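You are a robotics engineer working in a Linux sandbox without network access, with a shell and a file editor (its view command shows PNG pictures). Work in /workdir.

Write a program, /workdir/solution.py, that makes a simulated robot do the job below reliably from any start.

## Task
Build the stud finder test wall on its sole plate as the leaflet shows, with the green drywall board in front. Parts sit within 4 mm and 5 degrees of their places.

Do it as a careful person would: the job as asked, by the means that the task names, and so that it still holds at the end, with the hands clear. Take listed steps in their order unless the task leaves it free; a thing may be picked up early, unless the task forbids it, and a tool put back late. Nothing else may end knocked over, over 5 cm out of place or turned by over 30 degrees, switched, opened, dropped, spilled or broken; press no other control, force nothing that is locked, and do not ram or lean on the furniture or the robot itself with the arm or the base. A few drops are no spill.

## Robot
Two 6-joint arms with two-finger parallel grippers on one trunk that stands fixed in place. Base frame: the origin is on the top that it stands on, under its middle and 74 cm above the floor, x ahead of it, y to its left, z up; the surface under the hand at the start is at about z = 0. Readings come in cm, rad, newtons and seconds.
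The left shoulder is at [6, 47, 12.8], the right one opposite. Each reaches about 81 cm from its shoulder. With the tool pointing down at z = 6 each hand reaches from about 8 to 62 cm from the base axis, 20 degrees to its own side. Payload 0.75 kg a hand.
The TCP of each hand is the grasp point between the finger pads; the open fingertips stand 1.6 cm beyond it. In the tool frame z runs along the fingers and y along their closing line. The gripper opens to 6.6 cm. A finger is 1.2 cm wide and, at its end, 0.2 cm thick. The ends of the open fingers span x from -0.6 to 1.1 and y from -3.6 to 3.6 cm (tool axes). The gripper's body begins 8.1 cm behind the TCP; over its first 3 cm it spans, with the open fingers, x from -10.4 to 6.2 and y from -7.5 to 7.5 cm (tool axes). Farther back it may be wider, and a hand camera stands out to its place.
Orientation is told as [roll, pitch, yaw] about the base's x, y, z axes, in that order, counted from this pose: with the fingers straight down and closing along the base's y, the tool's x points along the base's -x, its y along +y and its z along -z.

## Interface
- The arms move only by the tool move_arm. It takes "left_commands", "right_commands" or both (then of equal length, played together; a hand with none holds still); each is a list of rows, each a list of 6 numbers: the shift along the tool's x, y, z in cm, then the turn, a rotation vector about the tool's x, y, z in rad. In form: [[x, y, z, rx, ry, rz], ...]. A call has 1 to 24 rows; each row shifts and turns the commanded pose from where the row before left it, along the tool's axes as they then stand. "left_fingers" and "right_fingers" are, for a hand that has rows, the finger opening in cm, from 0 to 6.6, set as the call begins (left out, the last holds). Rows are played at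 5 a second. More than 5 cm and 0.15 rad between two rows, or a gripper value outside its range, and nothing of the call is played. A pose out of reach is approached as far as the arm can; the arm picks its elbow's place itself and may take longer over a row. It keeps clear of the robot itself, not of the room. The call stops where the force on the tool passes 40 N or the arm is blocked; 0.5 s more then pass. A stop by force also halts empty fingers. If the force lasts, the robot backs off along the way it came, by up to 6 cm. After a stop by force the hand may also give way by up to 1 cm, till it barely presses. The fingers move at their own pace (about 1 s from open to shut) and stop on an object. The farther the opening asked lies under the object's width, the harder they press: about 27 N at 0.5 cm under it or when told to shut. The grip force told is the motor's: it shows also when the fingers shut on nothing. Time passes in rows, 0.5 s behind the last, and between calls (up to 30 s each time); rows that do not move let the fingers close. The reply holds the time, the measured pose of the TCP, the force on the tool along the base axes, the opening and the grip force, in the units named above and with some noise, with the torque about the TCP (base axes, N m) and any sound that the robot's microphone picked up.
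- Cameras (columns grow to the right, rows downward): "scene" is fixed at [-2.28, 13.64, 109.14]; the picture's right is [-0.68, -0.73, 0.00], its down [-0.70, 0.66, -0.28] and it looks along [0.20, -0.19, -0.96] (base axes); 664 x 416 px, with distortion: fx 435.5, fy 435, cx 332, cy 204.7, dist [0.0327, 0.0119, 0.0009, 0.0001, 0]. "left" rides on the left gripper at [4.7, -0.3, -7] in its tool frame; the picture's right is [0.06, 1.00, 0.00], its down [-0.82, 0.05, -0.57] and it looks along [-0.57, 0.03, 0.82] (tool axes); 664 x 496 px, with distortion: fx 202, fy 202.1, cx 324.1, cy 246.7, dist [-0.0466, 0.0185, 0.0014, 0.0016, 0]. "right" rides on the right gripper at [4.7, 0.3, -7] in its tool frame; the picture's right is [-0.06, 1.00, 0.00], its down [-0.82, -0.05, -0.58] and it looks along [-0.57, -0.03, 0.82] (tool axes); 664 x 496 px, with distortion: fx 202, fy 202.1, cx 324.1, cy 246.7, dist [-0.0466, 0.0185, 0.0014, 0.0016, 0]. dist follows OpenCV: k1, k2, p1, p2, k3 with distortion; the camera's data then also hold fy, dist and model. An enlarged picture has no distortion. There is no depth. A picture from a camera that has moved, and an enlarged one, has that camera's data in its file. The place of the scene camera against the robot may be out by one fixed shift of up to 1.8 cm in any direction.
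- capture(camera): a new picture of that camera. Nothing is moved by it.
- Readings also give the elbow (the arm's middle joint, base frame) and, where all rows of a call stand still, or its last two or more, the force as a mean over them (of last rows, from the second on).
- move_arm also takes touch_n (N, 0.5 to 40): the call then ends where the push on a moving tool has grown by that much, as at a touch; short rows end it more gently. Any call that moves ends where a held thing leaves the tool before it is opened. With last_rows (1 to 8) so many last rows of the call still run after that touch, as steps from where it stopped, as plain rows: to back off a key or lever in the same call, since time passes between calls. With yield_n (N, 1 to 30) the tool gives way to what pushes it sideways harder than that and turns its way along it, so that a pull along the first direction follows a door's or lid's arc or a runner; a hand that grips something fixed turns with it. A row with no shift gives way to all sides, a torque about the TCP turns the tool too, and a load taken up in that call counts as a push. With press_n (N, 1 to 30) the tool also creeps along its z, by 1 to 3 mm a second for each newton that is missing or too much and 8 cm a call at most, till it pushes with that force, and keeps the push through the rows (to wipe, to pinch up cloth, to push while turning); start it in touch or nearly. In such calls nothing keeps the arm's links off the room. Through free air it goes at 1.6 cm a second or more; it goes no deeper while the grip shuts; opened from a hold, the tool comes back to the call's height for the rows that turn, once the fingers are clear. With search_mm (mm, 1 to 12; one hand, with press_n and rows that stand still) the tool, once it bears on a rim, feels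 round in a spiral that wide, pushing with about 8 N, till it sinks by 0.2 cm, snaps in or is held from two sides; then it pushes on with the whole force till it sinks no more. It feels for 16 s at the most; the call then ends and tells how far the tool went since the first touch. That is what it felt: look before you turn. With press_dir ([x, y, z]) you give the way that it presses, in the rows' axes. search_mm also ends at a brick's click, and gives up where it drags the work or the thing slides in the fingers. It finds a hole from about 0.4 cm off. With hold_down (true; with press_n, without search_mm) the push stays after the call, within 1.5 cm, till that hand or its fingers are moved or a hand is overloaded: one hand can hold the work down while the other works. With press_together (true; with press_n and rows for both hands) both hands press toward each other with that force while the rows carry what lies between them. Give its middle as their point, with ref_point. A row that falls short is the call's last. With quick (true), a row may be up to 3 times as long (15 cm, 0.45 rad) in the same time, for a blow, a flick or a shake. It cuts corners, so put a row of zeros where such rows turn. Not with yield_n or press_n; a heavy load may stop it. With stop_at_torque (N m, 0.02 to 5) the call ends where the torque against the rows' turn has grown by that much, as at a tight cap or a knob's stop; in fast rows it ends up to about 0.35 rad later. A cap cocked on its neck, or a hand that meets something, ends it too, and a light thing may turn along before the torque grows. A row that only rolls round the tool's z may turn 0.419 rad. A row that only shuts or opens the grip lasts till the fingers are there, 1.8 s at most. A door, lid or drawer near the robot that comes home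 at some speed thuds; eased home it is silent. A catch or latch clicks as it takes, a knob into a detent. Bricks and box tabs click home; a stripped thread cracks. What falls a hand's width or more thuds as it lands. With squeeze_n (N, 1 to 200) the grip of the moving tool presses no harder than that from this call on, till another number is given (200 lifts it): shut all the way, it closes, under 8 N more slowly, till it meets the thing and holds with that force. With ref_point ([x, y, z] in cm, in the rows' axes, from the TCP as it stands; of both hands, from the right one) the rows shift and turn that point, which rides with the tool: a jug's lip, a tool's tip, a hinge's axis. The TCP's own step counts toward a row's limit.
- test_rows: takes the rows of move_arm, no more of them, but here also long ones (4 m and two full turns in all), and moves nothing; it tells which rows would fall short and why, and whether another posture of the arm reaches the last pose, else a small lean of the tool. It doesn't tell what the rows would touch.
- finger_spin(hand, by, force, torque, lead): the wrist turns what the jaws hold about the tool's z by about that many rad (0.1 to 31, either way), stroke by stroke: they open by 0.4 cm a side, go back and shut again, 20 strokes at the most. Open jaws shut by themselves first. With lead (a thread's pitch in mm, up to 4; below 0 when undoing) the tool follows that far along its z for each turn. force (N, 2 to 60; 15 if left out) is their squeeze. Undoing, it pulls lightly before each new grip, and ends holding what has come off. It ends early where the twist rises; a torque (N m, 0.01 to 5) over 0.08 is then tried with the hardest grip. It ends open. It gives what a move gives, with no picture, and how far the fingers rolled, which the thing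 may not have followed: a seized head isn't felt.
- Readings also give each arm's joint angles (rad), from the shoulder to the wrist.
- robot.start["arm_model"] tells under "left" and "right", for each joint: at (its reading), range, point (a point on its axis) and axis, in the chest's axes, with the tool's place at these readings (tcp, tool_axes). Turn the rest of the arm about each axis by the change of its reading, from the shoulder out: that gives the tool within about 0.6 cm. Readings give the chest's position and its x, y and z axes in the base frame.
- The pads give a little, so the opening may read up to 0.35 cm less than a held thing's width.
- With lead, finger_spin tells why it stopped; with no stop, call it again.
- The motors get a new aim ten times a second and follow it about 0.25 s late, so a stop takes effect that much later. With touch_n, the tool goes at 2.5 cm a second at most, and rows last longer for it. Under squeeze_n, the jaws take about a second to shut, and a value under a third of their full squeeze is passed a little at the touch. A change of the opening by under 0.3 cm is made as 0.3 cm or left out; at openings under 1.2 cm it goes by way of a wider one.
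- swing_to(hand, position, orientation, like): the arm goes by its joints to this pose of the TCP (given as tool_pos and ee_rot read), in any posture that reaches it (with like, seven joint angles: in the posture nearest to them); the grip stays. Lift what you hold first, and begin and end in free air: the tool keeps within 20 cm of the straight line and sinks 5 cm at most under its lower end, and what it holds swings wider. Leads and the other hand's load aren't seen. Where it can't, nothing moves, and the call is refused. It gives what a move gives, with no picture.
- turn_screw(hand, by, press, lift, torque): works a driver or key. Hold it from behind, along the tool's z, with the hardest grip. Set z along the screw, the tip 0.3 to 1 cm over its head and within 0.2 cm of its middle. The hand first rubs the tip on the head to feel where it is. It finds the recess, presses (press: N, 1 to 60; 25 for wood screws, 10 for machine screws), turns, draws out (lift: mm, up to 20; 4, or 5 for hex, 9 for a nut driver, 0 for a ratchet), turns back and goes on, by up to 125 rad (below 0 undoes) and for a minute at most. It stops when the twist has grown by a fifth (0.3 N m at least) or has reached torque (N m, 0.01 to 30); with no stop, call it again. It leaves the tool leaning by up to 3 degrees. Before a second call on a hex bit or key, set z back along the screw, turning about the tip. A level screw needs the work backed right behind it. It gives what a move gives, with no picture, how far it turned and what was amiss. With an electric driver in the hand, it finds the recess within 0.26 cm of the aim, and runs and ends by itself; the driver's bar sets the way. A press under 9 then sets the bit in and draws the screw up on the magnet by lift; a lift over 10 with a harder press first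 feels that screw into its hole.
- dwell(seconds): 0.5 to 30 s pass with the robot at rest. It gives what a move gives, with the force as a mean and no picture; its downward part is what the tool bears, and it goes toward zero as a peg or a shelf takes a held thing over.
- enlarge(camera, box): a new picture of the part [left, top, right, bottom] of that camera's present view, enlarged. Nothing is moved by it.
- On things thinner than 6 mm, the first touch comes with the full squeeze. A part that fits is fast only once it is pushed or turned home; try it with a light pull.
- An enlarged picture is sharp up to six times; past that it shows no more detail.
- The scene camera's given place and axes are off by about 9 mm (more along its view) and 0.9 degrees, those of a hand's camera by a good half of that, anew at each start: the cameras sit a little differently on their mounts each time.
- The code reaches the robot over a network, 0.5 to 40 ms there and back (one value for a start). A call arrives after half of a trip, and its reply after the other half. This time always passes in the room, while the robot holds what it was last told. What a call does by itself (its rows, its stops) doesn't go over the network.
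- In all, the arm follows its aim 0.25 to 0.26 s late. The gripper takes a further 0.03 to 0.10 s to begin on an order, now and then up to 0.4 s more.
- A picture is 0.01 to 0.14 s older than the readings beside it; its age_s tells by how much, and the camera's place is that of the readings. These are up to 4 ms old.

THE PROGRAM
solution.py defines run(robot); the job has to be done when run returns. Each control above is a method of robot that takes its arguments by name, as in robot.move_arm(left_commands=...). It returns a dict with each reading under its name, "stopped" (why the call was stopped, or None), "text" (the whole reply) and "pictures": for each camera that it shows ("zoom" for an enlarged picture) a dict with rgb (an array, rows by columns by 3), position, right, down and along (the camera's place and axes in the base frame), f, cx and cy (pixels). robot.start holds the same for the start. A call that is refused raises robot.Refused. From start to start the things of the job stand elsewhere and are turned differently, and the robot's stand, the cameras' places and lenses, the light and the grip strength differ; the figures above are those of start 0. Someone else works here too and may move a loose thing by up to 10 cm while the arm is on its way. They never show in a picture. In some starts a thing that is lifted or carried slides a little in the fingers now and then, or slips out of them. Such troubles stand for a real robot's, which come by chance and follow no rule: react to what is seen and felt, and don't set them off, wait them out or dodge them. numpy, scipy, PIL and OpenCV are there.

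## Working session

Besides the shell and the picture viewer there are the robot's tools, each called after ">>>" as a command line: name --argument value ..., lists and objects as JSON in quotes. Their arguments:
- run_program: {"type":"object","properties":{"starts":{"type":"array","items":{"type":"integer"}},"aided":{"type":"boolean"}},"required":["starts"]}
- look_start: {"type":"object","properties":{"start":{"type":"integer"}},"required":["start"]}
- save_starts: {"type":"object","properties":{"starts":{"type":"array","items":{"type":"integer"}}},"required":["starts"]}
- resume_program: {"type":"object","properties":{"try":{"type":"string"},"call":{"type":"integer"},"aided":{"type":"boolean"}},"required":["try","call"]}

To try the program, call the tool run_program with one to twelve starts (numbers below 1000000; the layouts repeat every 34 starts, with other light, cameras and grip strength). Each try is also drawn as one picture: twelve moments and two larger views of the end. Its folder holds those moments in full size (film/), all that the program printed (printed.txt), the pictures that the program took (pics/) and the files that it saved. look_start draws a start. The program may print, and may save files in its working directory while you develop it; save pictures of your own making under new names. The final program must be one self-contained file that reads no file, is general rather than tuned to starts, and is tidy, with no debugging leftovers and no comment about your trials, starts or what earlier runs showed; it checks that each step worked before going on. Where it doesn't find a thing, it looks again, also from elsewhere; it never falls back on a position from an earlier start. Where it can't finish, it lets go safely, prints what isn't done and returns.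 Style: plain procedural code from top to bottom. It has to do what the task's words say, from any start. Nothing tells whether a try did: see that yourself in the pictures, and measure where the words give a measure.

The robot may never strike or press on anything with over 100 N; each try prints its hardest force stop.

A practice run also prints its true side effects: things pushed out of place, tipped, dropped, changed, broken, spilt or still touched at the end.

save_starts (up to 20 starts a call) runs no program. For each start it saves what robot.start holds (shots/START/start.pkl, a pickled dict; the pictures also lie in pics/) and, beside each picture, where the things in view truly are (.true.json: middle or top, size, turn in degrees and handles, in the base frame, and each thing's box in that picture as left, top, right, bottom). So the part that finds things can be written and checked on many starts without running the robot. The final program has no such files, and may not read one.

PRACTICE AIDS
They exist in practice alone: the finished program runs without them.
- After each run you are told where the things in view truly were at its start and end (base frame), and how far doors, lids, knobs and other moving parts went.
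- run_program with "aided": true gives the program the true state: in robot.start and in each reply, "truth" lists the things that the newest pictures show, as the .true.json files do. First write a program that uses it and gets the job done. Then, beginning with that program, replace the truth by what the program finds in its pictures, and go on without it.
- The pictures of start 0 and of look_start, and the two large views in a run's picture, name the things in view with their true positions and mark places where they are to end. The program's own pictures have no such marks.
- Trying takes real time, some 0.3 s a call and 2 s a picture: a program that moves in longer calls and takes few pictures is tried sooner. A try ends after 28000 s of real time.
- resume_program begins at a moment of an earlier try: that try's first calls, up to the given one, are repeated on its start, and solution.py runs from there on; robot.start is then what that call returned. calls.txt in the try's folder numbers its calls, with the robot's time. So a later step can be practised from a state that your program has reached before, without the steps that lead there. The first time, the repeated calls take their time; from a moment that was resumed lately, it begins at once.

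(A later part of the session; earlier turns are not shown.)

View /tmp/m1.png

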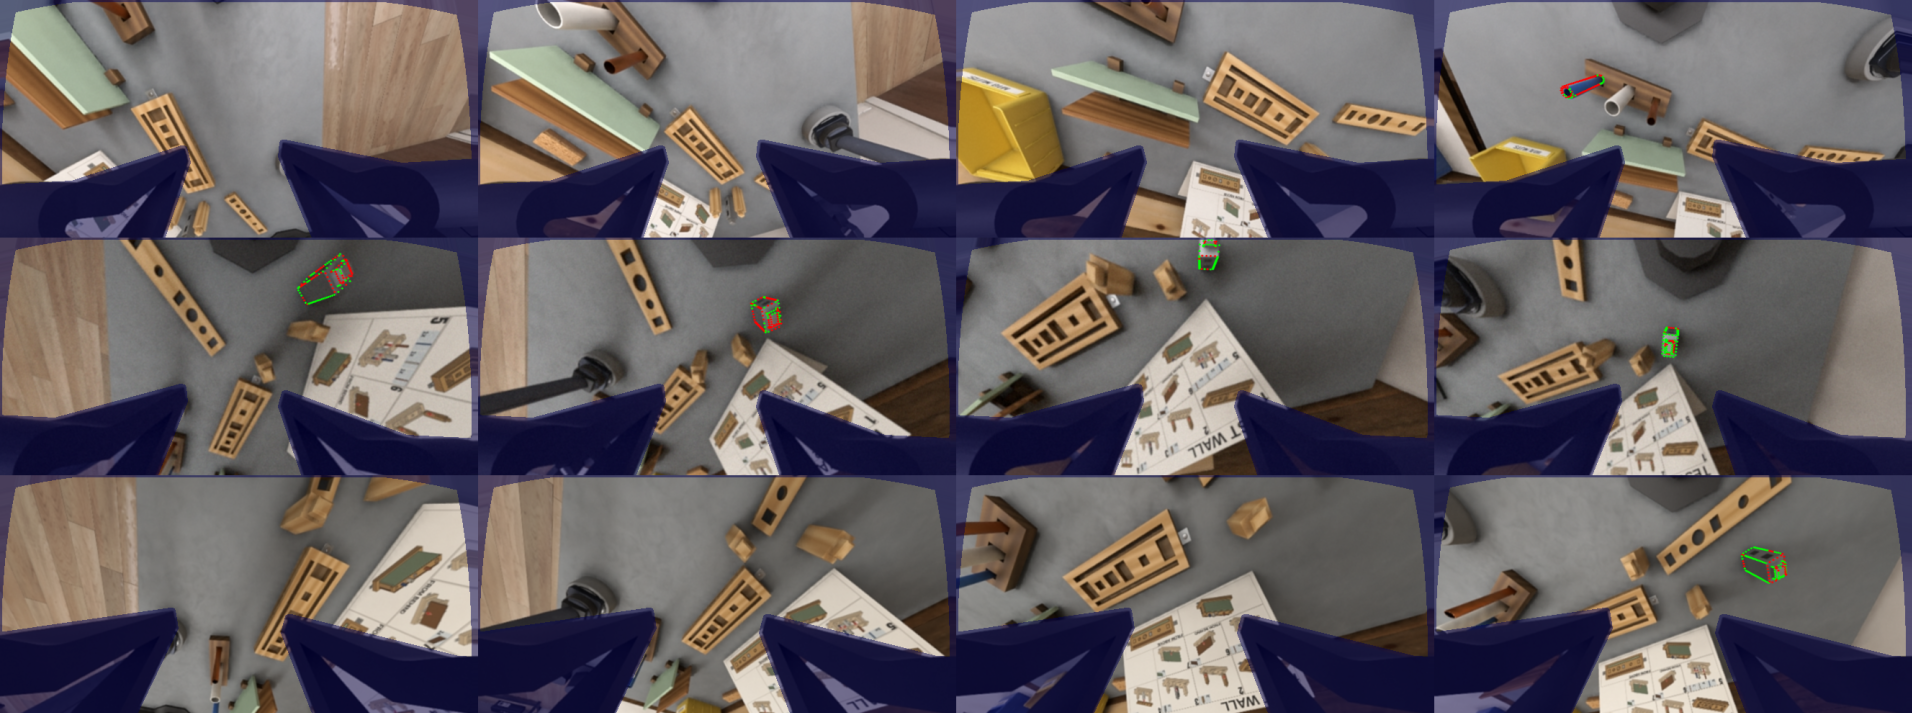

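```bash
cd /workdir && wc -l src/*.py dev/*.py && cat src/10_head.py src/20_shapes.py
```

```text
  111 src/10_head.py
  164 src/20_shapes.py
  288 src/30_vision.py
  204 src/40_arms.py
  128 src/50_paths.py
  154 src/60_seeing.py
   13 dev/a1.py
   25 dev/a2.py
   15 dev/a3.py
   17 dev/a4.py
   15 dev/a5.py
   30 dev/base.py
   21 dev/col.py
   20 dev/cov1.py
    5 dev/debug.py
  100 dev/ef.py
   45 dev/f1.py
   18 dev/kin.py
   44 dev/lib.py
   23 dev/mock.py
   14 dev/mont.py
   15 dev/plot.py
   18 dev/s1.py
   15 dev/se1.py
   17 dev/sv.py
    8 dev/v1.py
   20 dev/vis0.py
   10 dev/x_survey.py
 1557 total
"""Build the stud finder test wall on its sole plate.

The parts are found by matching edge models in the hand cameras' pictures.  The sole plate is
screwed down, so each picture of it also tells how far that arm's readings are from the truth.
Lengths are in cm, angles in rad, and poses are 4 x 4 matrices in the robot's base frame.
"""
import itertools

import cv2
import numpy as np
from scipy.spatial.transform import Rotation

DEG = np.pi / 180
HANDS = ("left", "right")
SIDE = {"left": 1, "right": -1}
OTHER = {"left": "right", "right": "left"}

# The arms: link lengths, the crook of the upper arm, and each joint's range and friction.
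SHOULDERS = {"left": (6, 47, 12.8), "right": (6, -47, 12.8)}
UPPER_ARM, FOREARM, WRIST, CROOK = 30.585, 30.0, 19.97, 0.196
LOWEST = np.array([-2.4, -1.7, CROOK + 0.16, -2.2, 0.22, -2.95])
HIGHEST = np.array([2.4, 1.17, 2.95, 2.2, 2.12, 2.95])
FRICTION = np.array([0.2, 0.48, 0.28, 0.0, 0.0, 0.05]) * DEG
DOWN = np.diag([-1.0, 1.0, -1.0, 1.0])
PAD = np.array([0.38, 0.0, 0.9])
WIDE_OPEN = 6.6

# The kit.  The sole plate's x runs from the copper end to the blue end, and its y to the back.
SOLE_TOP, FLOOR = 3.29, 1.3
STUD_X, SHOULDER_Z, SLOT_Y = 10.915, 11.7, 3.225
COPPER_X, WHITE_X, BLUE_X = -5.458, 3.83, 7.473

# Colours as log(red / green) and log(blue / green), then the spread of each.
COLOURS = {
    "pine": (0.225, -0.345, 0.06, 0.11),
    "steel": (0.0, 0.0, 0.05, 0.05),
    "copper": (0.6, -0.66, 0.13, 0.24),
    "white": (0.045, -0.055, 0.045, 0.055),
    "blue": (-0.38, 0.44, 0.22, 0.17),
    "plywood": (0.345, -0.46, 0.07, 0.12),
    "green": (-0.085, -0.14, 0.04, 0.05),
}


class Trouble(Exception):
    """A step did not go as planned."""


# ---------------------------------------------------------------- poses

def pose(rotation=np.eye(3), position=(0, 0, 0)):
    T = np.eye(4)
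    T[:3, :3], T[:3, 3] = rotation, position
    return T


def turn(*vector):
    return cv2.Rodrigues(np.array(vector, float))[0]


def shift(*position):
    return pose(position=position)


def spin(axis, angle):
    """Turns about the x, y or z axis (0, 1, 2) by each of the angles."""
    T = np.zeros(np.shape(angle) + (4, 4)) + np.eye(4)
    a, b = (axis + 1) % 3, (axis + 2) % 3
    T[..., a, a] = T[..., b, b] = np.cos(angle)
    T[..., a, b], T[..., b, a] = -np.sin(angle), np.sin(angle)
    return T


def flat(x, y, z, yaw):
    return pose(turn(0, 0, yaw), (x, y, z))


def twist(v):
    return pose(turn(*v[3:]), v[:3])


def untwist(T):
    return np.r_[T[:3, 3], Rotation.from_matrix(T[:3, :3]).as_rotvec()]


def inverse(T):
    return pose(T[:3, :3].T, -T[:3, :3].T @ T[:3, 3])


def apply(T, points):
    if T.ndim == 2:
        return np.asarray(points, float) @ T[:3, :3].T + T[:3, 3]
    return np.asarray(points, float) @ np.swapaxes(T[..., :3, :3], -1, -2) + T[..., None, :3, 3]


def raised(T, height):
    return shift(0, 0, height) @ T


def unit(v):
    return v / (np.linalg.norm(v, axis=-1, keepdims=True) + 1e-12)


def yaw_of(T):
    return np.arctan2(T[1, 0], T[0, 0])


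def wrap(angle):
    return (angle + np.pi) % (2 * np.pi) - np.pi


# ---------------------------------------------------------------- shapes
# A shape has "edges", "skin" (points on its surface, with normals) and solid "boxes" (middle and
# half size).  An edge sample is a row: point, tangent, the normals of the two faces that meet
# there, a radius (for a pipe's outline) and a flag for edges that are darker on their left.

def line(a, b, normal, other, step, dark=0, radius=0.0):
    a, b = np.array(a, float), np.array(b, float)
    length = np.linalg.norm(b - a)
    count = max(2, round(length / step))
    margin = min(0.12 / length, 0.2)
    along = margin + (1 - 2 * margin) * (np.arange(count) + 0.5) / count
    rest = np.r_[(b - a) / length, normal, other, radius, dark]
    return np.c_[a + np.outer(along, b - a), np.tile(rest, (count, 1))]


def outline(corners, step):
    """A dark patch or a pocket's rim; its corners run anticlockwise as seen from outside."""
    corners = np.array(corners, float)
    normal = unit(np.cross(corners[1] - corners[0], corners[2] - corners[1]))
    return np.vstack([line(corners[i - 1], corners[i], normal, normal, step, 1) for i in range(4)])


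def rectangle(x, y, z, length, width):
    return np.array([(x + a * length / 2, y + b * width / 2, z)
                     for a, b in ((-1, -1), (1, -1), (1, 1), (-1, 1))])


def ring(x, z, radius, facing, hole=False):
    angle = np.arange(14) * np.pi / 7
    out = np.c_[np.cos(angle), np.sin(angle), 0 * angle]
    normal = np.tile((0, 0, facing), (14, 1))
    return np.c_[radius * out + (x, 0, z), np.cross((0, 0, 1), out), normal,
                 normal if hole else out, 0 * angle, 0 * angle + hole]


def block(low, high, step, rims=(-1, 1)):
    """Edges of the solid between two level rectangles, with the rims at its bottom and top."""
    sides = [unit(np.cross(low[i] - low[i - 1], high[i] - low[i])) for i in range(4)]
    edges = [line(low[i], high[i], sides[i], sides[(i + 1) % 4], step) for i in range(4)]
    for facing in rims:
        rim = high if facing > 0 else low
        edges += [line(rim[i - 1], rim[i], (0, 0, facing), sides[i], min(step, 0.7))
                  for i in range(4)]
    return np.vstack(edges)


def cuboid(length, width, bottom, top, step, rims=(-1, 1)):
    return block(rectangle(0, 0, bottom, length, width), rectangle(0, 0, top, length, width),
                 step, rims)


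def box_skin(middle, half, counts):
    rows = []
    for axis, side in itertools.product(range(3), (-1, 1)):
        ticks = [[side] if i == axis else (2 * np.arange(n) + 1) / n - 1
                 for i, n in enumerate(counts)]
        rows += [np.r_[middle + np.multiply(half, p), side * np.eye(3)[axis]]
                 for p in itertools.product(*ticks)]
    return np.array(rows)


def sole_shape():
    pockets = [(x, 0, 2.72, 3.92) for x in (-STUD_X, 0, STUD_X)]
    pockets += [(COPPER_X, 0, 1.9, 1.9), (WHITE_X, 0, 2.8, 2.8), (BLUE_X, 0, 1.9, 1.9)]
    pockets += [(0, y, 24.45, 1.05) for y in (-SLOT_Y, SLOT_Y)]
    edges = [outline(rectangle(x, y, SOLE_TOP, a, b), 0.7) for x, y, a, b in pockets]
    edges.append(outline(rectangle(0, 0, SOLE_TOP, 28.3, 10.1), 0.7) * np.r_[np.ones(13), 0])
    skin = [(x, y, SOLE_TOP, 0, 0, 1) for x in np.linspace(-13, 13, 10) for y in (-4.4, 4.4)]
    skin += [(x, 0, SOLE_TOP, 0, 0, 1) for x in (-13.2, -8.6, -7.4, -3.6, -2.3, 13.2)]
    return dict(kind="sole", colour="pine", edges=np.vstack(edges), skin=np.array(skin),
                boxes=[((0, 0, SOLE_TOP / 2), (14.15, 5.05, SOLE_TOP / 2))])


def stud_shape(colour):
    edges = [cuboid(2.6, 3.8, 0.24, SHOULDER_Z, 0.6), cuboid(1.6, 2.2, SHOULDER_Z, 12.85, 0.4, [1]),
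             block(rectangle(0, 0, 12.85, 1.6, 2.2), rectangle(0, 0, 13.3, 1.0, 1.6), 0.4, [1])]
    body = ((0, 0, SHOULDER_Z / 2), (1.3, 1.9, SHOULDER_Z / 2))
    return dict(kind="stud", colour=colour, edges=np.vstack(edges),
                skin=box_skin(*body, (2, 2, 6)), boxes=[body, ((0, 0, 12.3), (0.8, 1.1, 0.6))])


def plate_shape():
    edges = [cuboid(26, 4.6, 0, 1.8, 0.7)]
    edges += [outline(rectangle(x, 0, 1.8, 1.75, 2.38), 0.5) for x in (-STUD_X, 0, STUD_X)]
    edges += [ring(x, 1.8, radius, 1, hole=True)
              for x, radius in ((COPPER_X, 0.89), (WHITE_X, 1.345), (BLUE_X, 0.89))]
    skin = [(x, y, 1.8, 0, 0, 1) for x in np.linspace(-12.4, 12.4, 10) for y in (-1.8, 1.8)]
    skin += [(x, 0, 1.8, 0, 0, 1) for x in (-8.8, -7.5, -3.6, -2)]
    return dict(kind="plate", colour="pine", edges=np.vstack(edges), skin=np.array(skin),
                boxes=[((0, 0, 0.9), (13, 2.3, 0.9))])


def pipe_shape(colour, radius, bore):
    none = (0, 0, 0)
    edges = [line((0, 0, 0), (0, 0, 15.8), none, none, 0.6, 0, r) for r in (-radius, radius)]
    edges += [ring(0, 0, radius, -1), ring(0, 15.8, radius, 1), ring(0, 15.8, bore, 1, hole=True)]
    skin = [(0, 0, z, 0, 0, 0) for z in np.linspace(3.5, 14.5, 16)]
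    return dict(kind="pipe", colour=colour, edges=np.vstack(edges), skin=np.array(skin),
                boxes=[((0, 0, 7.9), (radius, radius, 7.9))])


def board_shape(colour):
    edges = [cuboid(24, 0.9, 0.2, 12.8, 0.7),
             block(rectangle(0, 0, 12.8, 24, 0.9), rectangle(0, 0, 13, 23.7, 0.6), 0.7, [1])]
    body = ((0, 0, 6.5), (12, 0.45, 6.5))
    return dict(kind="board", colour=colour, edges=np.vstack(edges),
                skin=box_skin(*body, (8, 1, 4)), boxes=[body])


def leaflet_shape():
    corners = np.array([(-21, -9.65, 0), (21, -9.65, 0), (21, 3.75, 26.5), (-21, 3.75, 26.5)])
    edges = outline(corners, 1.5) * np.r_[np.ones(13), 0]
    middle = corners.mean(0)
    skin = np.c_[middle + 0.96 * (edges[::2, :3] - middle), edges[::2, 6:9]]
    boxes = [((0, 0.253 * z, z + 1.1), (21, 9.65 - 0.253 * z, 1.1)) for z in np.arange(12) * 2.2]
    return dict(kind="leaflet", colour="white", edges=edges, skin=skin, boxes=boxes)


def kit():
    """The shapes of the loose things."""
    return {"leaflet": leaflet_shape(), "top plate": plate_shape(),
            "drywall board": board_shape("green"), "plywood board": board_shape("plywood"),
            "pine stud 1": stud_shape("pine"), "pine stud 2": stud_shape("pine"),
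            "copper pipe": pipe_shape("copper", 0.8, 0.68), "blue conduit": pipe_shape("blue", 0.8, 0.62),
            "white pipe": pipe_shape("white", 1.225, 1.0), "steel stud": stud_shape("steel")}


def solid(T, *spans):
    """A thing that is only an obstacle; each span is its x, y and z from and to."""
    spans = np.reshape(spans, (-1, 3, 2))
    return dict(T=T, shape=dict(boxes=[(span.mean(1), np.ptp(span, axis=1) / 2) for span in spans]))


def hand_solid(T, opening):
    spans = [(-10.4, 6.2, -7.5, 7.5, -13, -8.1), (-3.3, 3.3, -3.3, 3.3, -23, -13),
             (3.9, 5.5, -1.1, 1.1, -8.1, -6.8)]
    for left, right, thick, back, front in ((-0.3, 1.1, 0.45, 0.5, 1.55), (-0.6, 1.4, 0.95, -1, 0.5),
                                            (-1, 1.8, 1.45, -2.5, -1), (-1.4, 2.2, 1.95, -4, -2.5),
                                            (-2, 2.6, 3.5, -8.1, -4)):
        spans += [(left, right, side * opening / 2, side * (opening / 2 + thick), back, front)
                  for side in (-1, 1)]
    return solid(T, *spans)


FINGER = dict(tip=(0.93, 0.0, 1.54), heel=(-0.17, 0.03, 1.52), outer=(0.92, 0.19, 1.54),
              knee=(2.18, 1.93, -3.96), inner=(-1.38, 0.19, -4.09))


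def finger_points(opening, side):
    """Corners of a finger's outline in the tool frame."""
    return {name: np.array((x, side * (opening / 2 + y), z)) for name, (x, y, z) in FINGER.items()}


def fingers_shape(opening):
    edges, none = [], (0, 0, 0)
    for side in (-1, 1):
        p = finger_points(opening, side)
        pieces = [(p["knee"], p["outer"], 0.25), (p["tip"], p["heel"], 0.12),
                  (p["heel"], p["inner"], 0.25),
                  (p["knee"] + (0, side * 1.0, 0), p["knee"] + (0, side * 0.2, 0), 0.15)]
        edges += [line(*(a, b)[::side], none, none, step, 1) for a, b, step in pieces]
    return dict(kind="fingers", edges=np.vstack(edges), boxes=[])
```

```bash
cd /workdir && cat src/30_vision.py src/40_arms.py
```

```text
# ---------------------------------------------------------------- pictures
# A view is a picture without distortion, with the pose of the hand that took it and that pose's
# covariance.  A thing is a dict with a "shape", a pose "T" and, while held, a "hand" and a "grip".

def new_view(picture, hand, T, cov, mount):
    lens = np.array([picture["f"], picture.get("fy", picture["f"]), picture["cx"], picture["cy"]])
    rgb = picture["rgb"].astype(np.float32)
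    clear = np.ones(rgb.shape[:2], np.uint8)
    if "dist" in picture:
        K = np.array([[lens[0], 0, lens[2]], [0, lens[1], lens[3]], [0, 0, 1]])
        maps = cv2.initUndistortRectifyMap(K, np.array(picture["dist"], float), None, K,
                                           rgb.shape[1::-1], cv2.CV_32FC1)
        rgb = cv2.remap(rgb, *maps, cv2.INTER_CUBIC, borderMode=cv2.BORDER_REPLICATE)
        clear = cv2.remap(clear, *maps, cv2.INTER_NEAREST)
    clear = cv2.erode(clear, np.ones((7, 7)), borderValue=0)
    image = cv2.GaussianBlur(rgb, (0, 0), 0.6)
    grain = np.median(np.abs(image[:, 2:] - image[:, :-2]))
    return dict(image=image, lens=lens, depth=np.float32(clear) * 500, grain=grain, hand=hand, T=T, prior=T, cov=cov,
                mount=mount, zoom=max(1, lens[0] / 300), maps={})


def camera_of(view):
    return view["T"] @ view["mount"]


def to_pixels(view, X):
    return X[..., :2] / np.maximum(X[..., 2:], 0.3) * view["lens"][:2] + view["lens"][2:]


def pixel_of(view, points):
    return to_pixels(view, apply(inverse(camera_of(view)), points))


def lookup(view, X):
    """Rows and columns of points in the camera's frame, and whether they are in clear view."""
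    height, width = view["depth"].shape
    pixel = to_pixels(view, X) + 0.5
    col = np.clip(pixel[..., 0], 0, width - 1).astype(int)
    row = np.clip(pixel[..., 1], 0, height - 1).astype(int)
    return row, col, (X[..., 2] < view["depth"][row, col]) & (X[..., 2] > 1)


def mask_fingers(view, opening):
    for side in (-1, 1):
        p = finger_points(opening, side)
        corners = [p["heel"], p["tip"], p["outer"], p["knee"], p["knee"] + (0, side * 15, 0),
                   (-2, side * 20, -7.5), (-2, p["inner"][1], -7.5), p["inner"]]
        polygon = np.int32(to_pixels(view, apply(inverse(view["mount"]), corners)))
        cv2.fillPoly(view["depth"], [polygon], 0)
        cv2.polylines(view["depth"], [polygon], True, 0, int(view["lens"][0] / 35))


def edge_points(edges, T):
    """Edge samples at poses T in the camera's frame: points, directions in the picture, shown."""
    R, origin = np.swapaxes(T[..., :3, :3], -1, -2), T[..., None, :3, 3]
    X, tangent = edges[:, :3] @ R + origin, edges[:, 3:6] @ R
    shown = ((edges[:, 6:9] @ R * X).sum(-1) <= 0) | ((edges[:, 9:12] @ R * X).sum(-1) <= 0)
    if edges[:, 12].any():
        side = np.cross(tangent, X)
        reach = np.maximum((side ** 2).sum(-1) - edges[:, 12] ** 2, 0.01)
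        X = X + side * (edges[:, 12] / np.sqrt(reach))[..., None]
    return X, tangent[..., :2] * X[..., 2:] - X[..., :2] * tangent[..., 2:], shown


def solids(things, grow=0.0):
    """The boxes of things: the poses that take a point into each box's frame, and half sizes."""
    boxes = [(shift(*np.negative(middle)) @ inverse(thing["T"]), np.add(half, grow))
             for thing in things for middle, half in thing["shape"]["boxes"]]
    return (np.array([box[0] for box in boxes]).reshape(-1, 4, 4),
            np.array([box[1] for box in boxes]).reshape(-1, 1, 3))


def first_hit(boxes, eye, points):
    """Where the ray from the eye to each point first meets a box, as a share of the way."""
    start = apply(boxes[0], eye[None])
    ray = apply(boxes[0], points) - start + 1e-9
    a, b = (-boxes[1] - start) / ray, (boxes[1] - start) / ray
    enter, leave = np.minimum(a, b).max(-1), np.maximum(a, b).min(-1)
    return np.where((enter < leave) & (leave > 0), enter, np.inf).min(0, initial=np.inf)


def hidden(boxes, eye, points):
    return first_hit(boxes, eye, points) < 1


def behind(view, things):
    """A copy of the view in which what lies behind the things no longer counts as in view."""
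    height, width = view["depth"].shape
    pixels = np.stack(np.meshgrid(np.arange(1.5, width, 4), np.arange(1.5, height, 4)), -1)
    rays = np.dstack([(pixels - view["lens"][2:]) / view["lens"][:2], np.ones(pixels.shape[:2])])
    camera = camera_of(view)
    depth = first_hit(solids(things), camera[:3, 3], apply(camera, rays.reshape(-1, 3)))
    depth = cv2.resize(np.float32(depth.clip(0, 500).reshape(rays.shape[:2])), (width, height),
                       interpolation=cv2.INTER_NEAREST)
    return dict(view, depth=np.minimum(view["depth"], depth + 1.0))


def find_edges(view, thing, others, radius):
    """For each edge sample in view, up to three edges of the picture within radius pixels."""
    camera, edges = camera_of(view), thing["shape"]["edges"]
    X, along, shown = edge_points(edges, inverse(camera) @ thing["T"])
    shown &= lookup(view, X)[2] & (np.linalg.norm(along, axis=1) > 0.08 * X[:, 2])
    points = apply(camera, X[shown])
    covered = hidden(solids(others, 0.03), camera[:3, 3], points)
    if thing["shape"]["kind"] != "pipe":
        covered |= hidden(solids([thing], -0.03), camera[:3, 3], points)
    shown[shown] = ~covered
    if not shown.any():
        return None
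    edges, pixel, along = edges[shown], to_pixels(view, X[shown]), unit(along[shown])
    across = np.c_[-along[:, 1], along[:, 0]]
    steps = np.arange(-radius - 1, radius + 1.01, 0.5)
    profile = 0
    for aside in (-2, -1, 0, 1, 2):
        spot = np.float32((pixel + aside * along)[:, None] + steps[:, None] * across[:, None])
        profile = profile + cv2.remap(view["image"], spot, None, cv2.INTER_LINEAR) / 5
    slope = profile[:, 2:] - profile[:, :-2]
    strength = np.sqrt((slope ** 2).mean(-1)) * ((edges[:, 13:] == 0) | (slope.sum(-1) > 0))
    before, peak, after = strength[:, :-2], strength[:, 1:-1], strength[:, 2:]
    floor = 0.8 + 0.6 * view["grain"]
    weight = (peak > before) * (peak >= after) * np.clip((peak - floor) / (peak + 3 * floor), 0, 1)
    place = steps[2:-2] + 0.25 * (before - after) / np.minimum(before - 2 * peak + after, -1e-6)
    best = np.argsort(-weight, axis=1)[:, :3]
    offset = np.take_along_axis(place, best, 1).clip(-radius, radius)
    return dict(edges=edges, across=across, place=(pixel * across).sum(1)[:, None] + offset,
                weight=np.take_along_axis(weight, best, 1))


def edge_errors(view, thing, found, scale):
    """Each sample's distance from its likeliest edge, its weight, its point and the gradient."""
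    camera = camera_of(view)
    X = edge_points(found["edges"], inverse(camera) @ thing["T"])[0]
    error = (to_pixels(view, X) * found["across"]).sum(1)[:, None] - found["place"]
    weight = found["weight"] / (1 + (error / scale) ** 2) ** 2
    best = (np.arange(len(X)), weight.argmax(1))
    slope = found["across"] * view["lens"][:2] / X[:, 2:]
    gradient = np.c_[slope, -(slope * X[:, :2]).sum(1) / X[:, 2]] @ camera[:3, :3].T
    return error[best], weight[best], apply(camera, X), gradient


def fit(views, things, spreads, radii, blockers=()):
    """Adjust the views' hands, and the things named in spreads, till the edges match.

    A spread gives the six standard deviations of a thing's pose: in its own frame, or in the
    tool's frame if it is held.  Each thing is given "seen" and "matched" counts of its samples.
    """
    holders = {view["hand"]: i for i, view in reversed(list(enumerate(views)))}
    slots = {name: len(views) + i for i, name in enumerate(spreads)}
    starts = [view["prior"] for view in views]
    starts += [things[name]["grip" if things[name].get("hand") else "T"] for name in spreads]
    priors = [np.linalg.inv(view["cov"]) for view in views]
    priors += [np.diag(1 / np.square(spread)) for spread in spreads.values()]
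    x = np.zeros((len(starts), 6))
    x[:len(views)] = [untwist(inverse(view["prior"]) @ view["T"]) for view in views]

    def update():
        for i, view in enumerate(views):
            view["T"] = starts[i] @ twist(x[i])
        for name, i in slots.items():
            if things[name].get("hand"):
                things[name]["grip"] = twist(x[i]) @ starts[i]
            else:
                things[name]["T"] = starts[i] @ twist(x[i])
        for thing in things.values():
            if thing.get("hand") in holders:
                thing["T"] = views[holders[thing["hand"]]]["T"] @ thing["grip"]

    update()
    for radius in radii:
        marks = []
        for (i, view), (name, thing) in itertools.product(enumerate(views), things.items()):
            others = [other for other in things.values() if other is not thing] + list(blockers)
            found = find_edges(view, thing, others, radius * view["zoom"])
            if found:
                marks.append((i, name, found))
        for scale in (0.6, 0.4, 0.3, 0.3):
            normal, pull = np.zeros((x.size, x.size)), np.zeros(x.size)
            for i, prior in enumerate(priors):
                normal[6 * i:6 * i + 6, 6 * i:6 * i + 6] = prior
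                pull[6 * i:6 * i + 6] = prior @ x[i]
            for i, name, found in marks:
                view, thing = views[i], things[name]
                error, weight, points, gradient = edge_errors(
                    view, thing, found, scale * radius * view["zoom"])
                movers = [(i, view["T"], -1)]
                pivot = thing["T"]
                if thing.get("hand") in holders:
                    pivot = views[holders[thing["hand"]]]["T"]
                    movers.append((holders[thing["hand"]], pivot, 1))
                if name in slots:
                    movers.append((slots[name], pivot, 1))
                J = np.zeros((len(error), x.size))
                for slot, frame, sign in movers:
                    g = sign * gradient @ frame[:3, :3]
                    J[:, 6 * slot:6 * slot + 6] += np.c_[g, np.cross(apply(inverse(frame), points), g)]
                weight = weight / view["zoom"]
                normal += J.T @ (J * weight[:, None])
                pull += J.T @ (weight * error)
            x -= np.linalg.solve(normal, pull).reshape(-1, 6)
            update()
    cov = np.linalg.inv(normal)
    for i, view in enumerate(views):
        view["fitted"] = cov[6 * i:6 * i + 6, 6 * i:6 * i + 6]
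    for thing in things.values():
        thing["seen"] = thing["matched"] = 0
    for i, name, found in marks:
        error, weight = edge_errors(views[i], things[name], found, 1.0)[:2]
        things[name]["seen"] += len(error)
        things[name]["matched"] += np.sum((weight > 0.02) & (abs(error) < 0.8 * views[i]["zoom"]))


def edge_map(view, slack):
    """For each of eight directions, how near each pixel is to an edge that runs that way."""
    if slack not in view["maps"]:
        image = cv2.GaussianBlur(view["image"], (0, 0), 0.8)
        dx, dy = (np.int16(10 * cv2.Sobel(image, cv2.CV_32F, *d)) for d in ((1, 0), (0, 1)))
        floor = 50 + 35 * view["grain"]
        ridge = cv2.Canny(dx, dy, floor, 1.6 * floor, L2gradient=True) > 0
        channel = (np.float32(dx) ** 2 + np.float32(dy) ** 2).argmax(-1)[..., None]
        angle = np.arctan2(np.take_along_axis(dx, channel, 2), -np.take_along_axis(dy, channel, 2))
        layers = []
        for k in range(8):
            chosen = ridge & (np.cos(2 * angle[..., 0] - k * np.pi / 4) > np.cos(44 * DEG))
            distance = cv2.distanceTransform(np.uint8(~chosen), cv2.DIST_L2, 3)
            near = np.exp(-0.5 * (np.minimum(distance, 50) / slack) ** 2)
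            layers.append(near - 0.6 * cv2.GaussianBlur(near, (0, 0), 4 * slack) - 0.25)
        view["maps"][slack] = np.array(layers)
        view["maps"]["busy"] = np.minimum(cv2.GaussianBlur(np.float32(ridge), (0, 0), 6), 0.06)
    return view["maps"][slack]


def colour_map(view, colour):
    """How well each pixel matches a colour, with the grey table taken as neutral."""
    if colour not in view["maps"]:
        level = np.log(view["image"].clip(0) + 4)
        tint = level[..., ::2] - level[..., 1:2]
        plain = (abs(tint) < 0.22).all(-1) & (view["depth"] > 0) & (level[..., 1] > 3.8)
        if plain.sum() > 2000:
            tint = tint - np.median(tint[plain], axis=0)
        miss = (tint - COLOURS[colour][:2]) / COLOURS[colour][2:]
        view["maps"][colour] = np.exp(-0.25 * (miss ** 2).sum(-1)) - 0.5
    return view["maps"][colour]


def scores(views, shape, poses, slack, samples=110):
    """How well the views agree with the shape lying at each of the poses."""
    edges = shape["edges"][::max(1, len(shape["edges"]) // samples)]
    total = np.zeros(len(poses))
    for view, first in itertools.product(views, range(0, len(poses), 4000)):
        T = inverse(camera_of(view)) @ poses[first:first + 4000]
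        X, along, shown = edge_points(edges, T)
        row, col, clear = lookup(view, X)
        way = np.rint(np.arctan2(along[..., 1], along[..., 0]) * 8 / np.pi).astype(int) % 8
        score = (edge_map(view, slack)[way, row, col] * (shown & clear)).sum(1) / len(edges)
        if "skin" in shape:
            R = np.swapaxes(T[:, :3, :3], 1, 2)
            X = shape["skin"][:, :3] @ R + T[:, None, :3, 3]
            row, col, clear = lookup(view, X)
            clear &= (shape["skin"][:, 3:] @ R * X).sum(-1) <= 0
            match = colour_map(view, shape["colour"])[row, col]
            score += (np.minimum(match, 0.15) * clear).sum(1) / len(shape["skin"])
        total[first:first + 4000] += score
    return total


def promise(views, colour, points):
    """For groups of points, how much they show of a colour and of edges nearby."""
    total = 0
    for view in views:
        edge_map(view, 2.5)
        row, col, clear = lookup(view, apply(inverse(camera_of(view)), points))
        match = np.minimum(colour_map(view, colour), 0.15) + 5 * view["maps"]["busy"] - 0.25
        total = total + (match[row, col] * clear).mean(-1)
    return total


def grid(turned, xs, ys, zs=(0,)):
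    """Each of some poses at each of a grid of shifts."""
    shifts = np.array(list(itertools.product(xs, ys, zs)))
    poses = np.repeat(np.array(turned)[None], len(shifts), axis=0)
    poses[..., :3, 3] += shifts[:, None]
    return poses.reshape(-1, 4, 4)


def ticks(reach, step):
    return np.arange(-int(reach / step), int(reach / step) + 1) * step


# ---------------------------------------------------------------- arms
# An arm is a dict with its joint readings "q" and the joints last commanded, "aim".  Its "errors"
# lead from the readings to the truth: a twist of the base, a lasting offset and a passing slack
# for each joint, and a twist of the tool.  They are estimated by a Kalman filter.

SLACK = np.array([0.25, 0.3, 0.3, 0.35, 0.35, 0.35]) * DEG


def new_arm(hand):
    spread = np.r_[1.8, 1.8, 0.3, np.array([0.3, 0.3, 2.0, 0.8, 0.8, 1.0, 3.0, 2.5, 2.5]) * DEG, SLACK,
                   0.15, 0.1, 0.2, np.full(3, 0.6 * DEG)]
    return dict(hand=hand, errors=np.zeros(24), cov=np.diag(spread ** 2), q=None, aim=None,
                play=np.zeros(6), in_step=False)


def links(hand, q):
    """Poses of the upper arm, the forearm and the tool at joint angles q."""
    upper = shift(*SHOULDERS[hand]) @ spin(2, q[..., 0]) @ spin(1, q[..., 1] + CROOK)
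    fore = upper @ shift(0, 0, UPPER_ARM) @ spin(1, q[..., 2] - CROOK)
    wrist = fore @ shift(0, 0, FOREARM) @ spin(2, q[..., 3]) @ spin(1, q[..., 4])
    return upper, fore, wrist @ spin(2, q[..., 5]) @ shift(0, 0, WRIST)


def solve(hand, T):
    """Joint angles, with the elbow up, that put the tool at T."""
    x, y, z = np.moveaxis(T[..., :3, 3] - WRIST * T[..., :3, 2] - SHOULDERS[hand], -1, 0)
    waist, reach = np.arctan2(y, x), np.sqrt(x * x + y * y + z * z)
    upper, fore = (np.arccos(z / reach) + sign * np.arccos(
        np.clip((a * a + reach ** 2 - b * b) / (2 * a * reach), -1, 1))
        for sign, a, b in ((-1, UPPER_ARM, FOREARM), (1, FOREARM, UPPER_ARM)))
    W = spin(1, -fore) @ spin(2, -waist) @ T
    return np.stack([waist, upper - CROOK, fore - upper + CROOK, np.arctan2(W[..., 1, 2], W[..., 0, 2]),
                     np.arccos(W[..., 2, 2].clip(-1, 1)), np.arctan2(W[..., 2, 1], -W[..., 2, 0])], -1)


def true_links(arm, q, errors=None):
    errors = arm["errors"] if errors is None else errors
    upper, fore, tool = links(arm["hand"], q + errors[6:12] + errors[12:18])
    base = twist(errors[:6])
    return base @ upper, base @ fore, base @ tool @ twist(errors[18:])


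def tool_of(arm):
    return true_links(arm, arm["q"])[2]


def joints_for(arm, T):
    """The readings at which the tool truly is at T; not a number where it cannot get there."""
    errors = arm["errors"]
    true = solve(arm["hand"], inverse(twist(errors[:6])) @ T @ inverse(twist(errors[18:])))
    q = true - errors[6:12] - errors[12:18]
    within = ((q > LOWEST) & (q < HIGHEST)).all(-1) & (true[..., 2] > LOWEST[2])
    return np.where(within[..., None], q, np.nan)


def droop(q):
    """How far the arm's weight pulls each joint past its aim."""
    upper, fore = np.sin(q[..., 1] + CROOK), np.sin(q[..., 1] + q[..., 2])
    none = 0 * upper
    return np.stack([none, 0.8 * upper + 0.65 * fore, 0.6 * fore, none, none, none], -1) * DEG


def take_reading(arm, q):
    """Note new readings; the further the joints went, the less of their old slack is left."""
    if arm["q"] is not None:
        kept = np.exp(-np.abs(q - arm["q"]).sum() / 1.2)
        arm["errors"][12:18] *= kept
        arm["cov"][12:18] *= kept
        arm["cov"][:, 12:18] *= kept
        arm["cov"][12:18, 12:18] += np.diag((1 - kept ** 2) * SLACK ** 2)
    arm["q"] = q


def sensitivity(arm, q):
    """How the tool's true pose at q changes with each of the arm's errors."""
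    back = inverse(true_links(arm, q)[2])
    return np.array([untwist(back @ true_links(arm, q, arm["errors"] + 1e-5 * e)[2]) / 1e-5
                     for e in np.eye(24)]).T


def expect(arm, view):
    """Give a view the pose at which the arm's errors put it, and that pose's covariance."""
    view["slopes"] = sensitivity(arm, view["q"])
    view["T"] = view["prior"] = true_links(arm, view["q"])[2]
    view["cov"] = view["slopes"] @ arm["cov"] @ view["slopes"].T
    view["cov"] += np.diag(np.square([0.01] * 3 + [0.03 * DEG] * 3))


def learn(arm, view):
    """Correct the arm's errors by what the fit of a view has shown."""
    gain = arm["cov"] @ view["slopes"].T @ np.linalg.inv(view["cov"])
    arm["errors"] += gain @ untwist(inverse(view["prior"]) @ view["T"])
    arm["cov"] -= gain @ (view["cov"] - view["fitted"]) @ gain.T
    arm["cov"] = (arm["cov"] + arm["cov"].T) / 2
    arm["cov"][12:18, 12:18] += np.eye(6) * (0.06 * DEG) ** 2
    for _ in range(2):
        arm["errors"] += gain @ untwist(inverse(true_links(arm, view["q"])[2]) @ view["T"])


def arm_solids(arm, q=None, opening=None):
    upper, fore, tool = true_links(arm, arm["q"] if q is None else q)
    return [solid(upper, (-8, 3, -4.5, 4.5, -3, UPPER_ARM + 3)),
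            solid(fore, (-3.3, 3.3, -3.5, 3.5, -3, FOREARM + 2)),
            hand_solid(tool, arm["opening"] if opening is None else opening)]


# ---------------------------------------------------------------- moving
# The world is a dict with the "robot", its "arms" and the "things" that have been found.

def read_tool(reply, hand):
    rotation = Rotation.from_euler("xyz", reply[hand + "_ee_rot"]).as_matrix()
    return pose(rotation, reply[hand + "_tool_pos"]) @ DOWN


def note(world, reply):
    for hand, arm in world["arms"].items():
        take_reading(arm, solve(hand, read_tool(reply, hand)))
        arm["opening"] = reply[hand + "_opening"]
    for thing in world["things"].values():
        if thing.get("hand"):
            thing["T"] = tool_of(world["arms"][thing["hand"]]) @ thing["grip"]


def play(world, hand, aims, opening=None, **options):
    """Send the hand through a list of joint aims."""
    arm = world["arms"][hand]
    poses = links(hand, np.vstack([arm["aim"], aims]))[2]
    rows = [untwist(inverse(a) @ b).tolist() for a, b in zip(poses, poses[1:])]
    if opening is not None:
        options[hand + "_fingers"] = float(opening)
    lag = arm["aim"] - arm["q"]
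    for first in range(0, len(rows), 24):
        reply = world["robot"].move_arm(**{hand + "_commands": rows[first:first + 24]}, **options)
        note(world, reply)
        if reply["stopped"]:
            arm.update(aim=arm["q"] - droop(arm["q"]), play=np.zeros(6), in_step=False)
            raise Trouble(f"the {hand} arm was stopped: {reply['stopped']}")
    arm["aim"] = np.array(aims[-1])
    arm["play"] = np.clip(arm["play"] + arm["aim"] - arm["q"] - lag, -FRICTION, FRICTION)


def rest(world, hand, rows=1, opening=None, **options):
    play(world, hand, [world["arms"][hand]["aim"]] * rows, opening, **options)


def swing(world, hand, q):
    """Go by the joints to a pose nearby, which sets the command afresh."""
    T = links(hand, q)[2]
    angles = Rotation.from_matrix((T @ DOWN)[:3, :3]).as_euler("xyz")
    reply = world["robot"].swing_to(hand=hand, position=T[:3, 3].tolist(), orientation=angles.tolist())
    note(world, reply)
    world["arms"][hand].update(aim=q, play=np.zeros(6), in_step=not reply["stopped"])


def pace(hand, path, step):
    """Aims along a path of joint angles, about step cm apart, that start and stop gently."""
    places = links(hand, path)[2][:, :3, 3]
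    lengths = np.maximum(np.linalg.norm(np.diff(places, axis=0), axis=1),
                         32 * np.abs(np.diff(path, axis=0)).sum(1) / 1.4)
    along = np.r_[0, np.cumsum(lengths + 1e-9)]
    count = int(along[-1] / step + 1.9 * min(1, along[-1] / step)) + 1
    speed = np.minimum(np.minimum(np.arange(count), np.arange(count)[::-1]) + 1, 3)
    marks = along[-1] * np.cumsum(speed) / speed.sum()
    return np.stack([np.interp(marks, along, joint) for joint in path.T], 1)


def between(A, B, count):
    """Poses on the straight way from A to B."""
    move = untwist(inverse(A) @ B)
    return np.array([A @ twist(move * share) for share in np.linspace(0, 1, count)])


def glide(world, hand, T, step=1.0, push=0.8 * DEG):
    """Move the tool straight to T.  Each joint is first taken through its dead band, and none is
    aimed further than push beyond that, so that whatever is in the way is only pressed lightly."""
    arm = world["arms"][hand]
    path = joints_for(arm, between(tool_of(arm), T, 8))
    path[0] = arm["q"]
    if np.isnan(path).any():
        raise Trouble(f"the {hand} arm cannot reach")
    way = path[-1] - arm["q"]
    lead = np.where(abs(way) > 0.1 * DEG, np.sign(way) * FRICTION - arm["play"], 0)
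    most = FRICTION + push
    lead = np.clip(arm["aim"] + lead - arm["q"] + droop(arm["q"]), -most, most)
    aims = pace(hand, path, step)
    aims = aims - droop(aims) + lead
    play(world, hand, np.vstack([aims, aims[-1]]))


def miss(arm, T, points):
    """How far points that ride with the tool are from where T puts them: sideways and in height."""
    error = apply(tool_of(arm), points) - apply(T, points)
    return np.linalg.norm(error[:, :2], axis=1).max(), abs(error[:, 2]).max()


def settle(world, hand, T, sideways, height, points=(PAD,), tries=5, step=1.5):
    """Glide to T, and correct till the tool is that near; the demand eases with each try."""
    for attempt in range(tries):
        off = miss(world["arms"][hand], T, points)
        if off[0] < sideways * (1 + attempt / tries) and off[1] < height * (1 + attempt / tries):
            return
        glide(world, hand, T, step)
```

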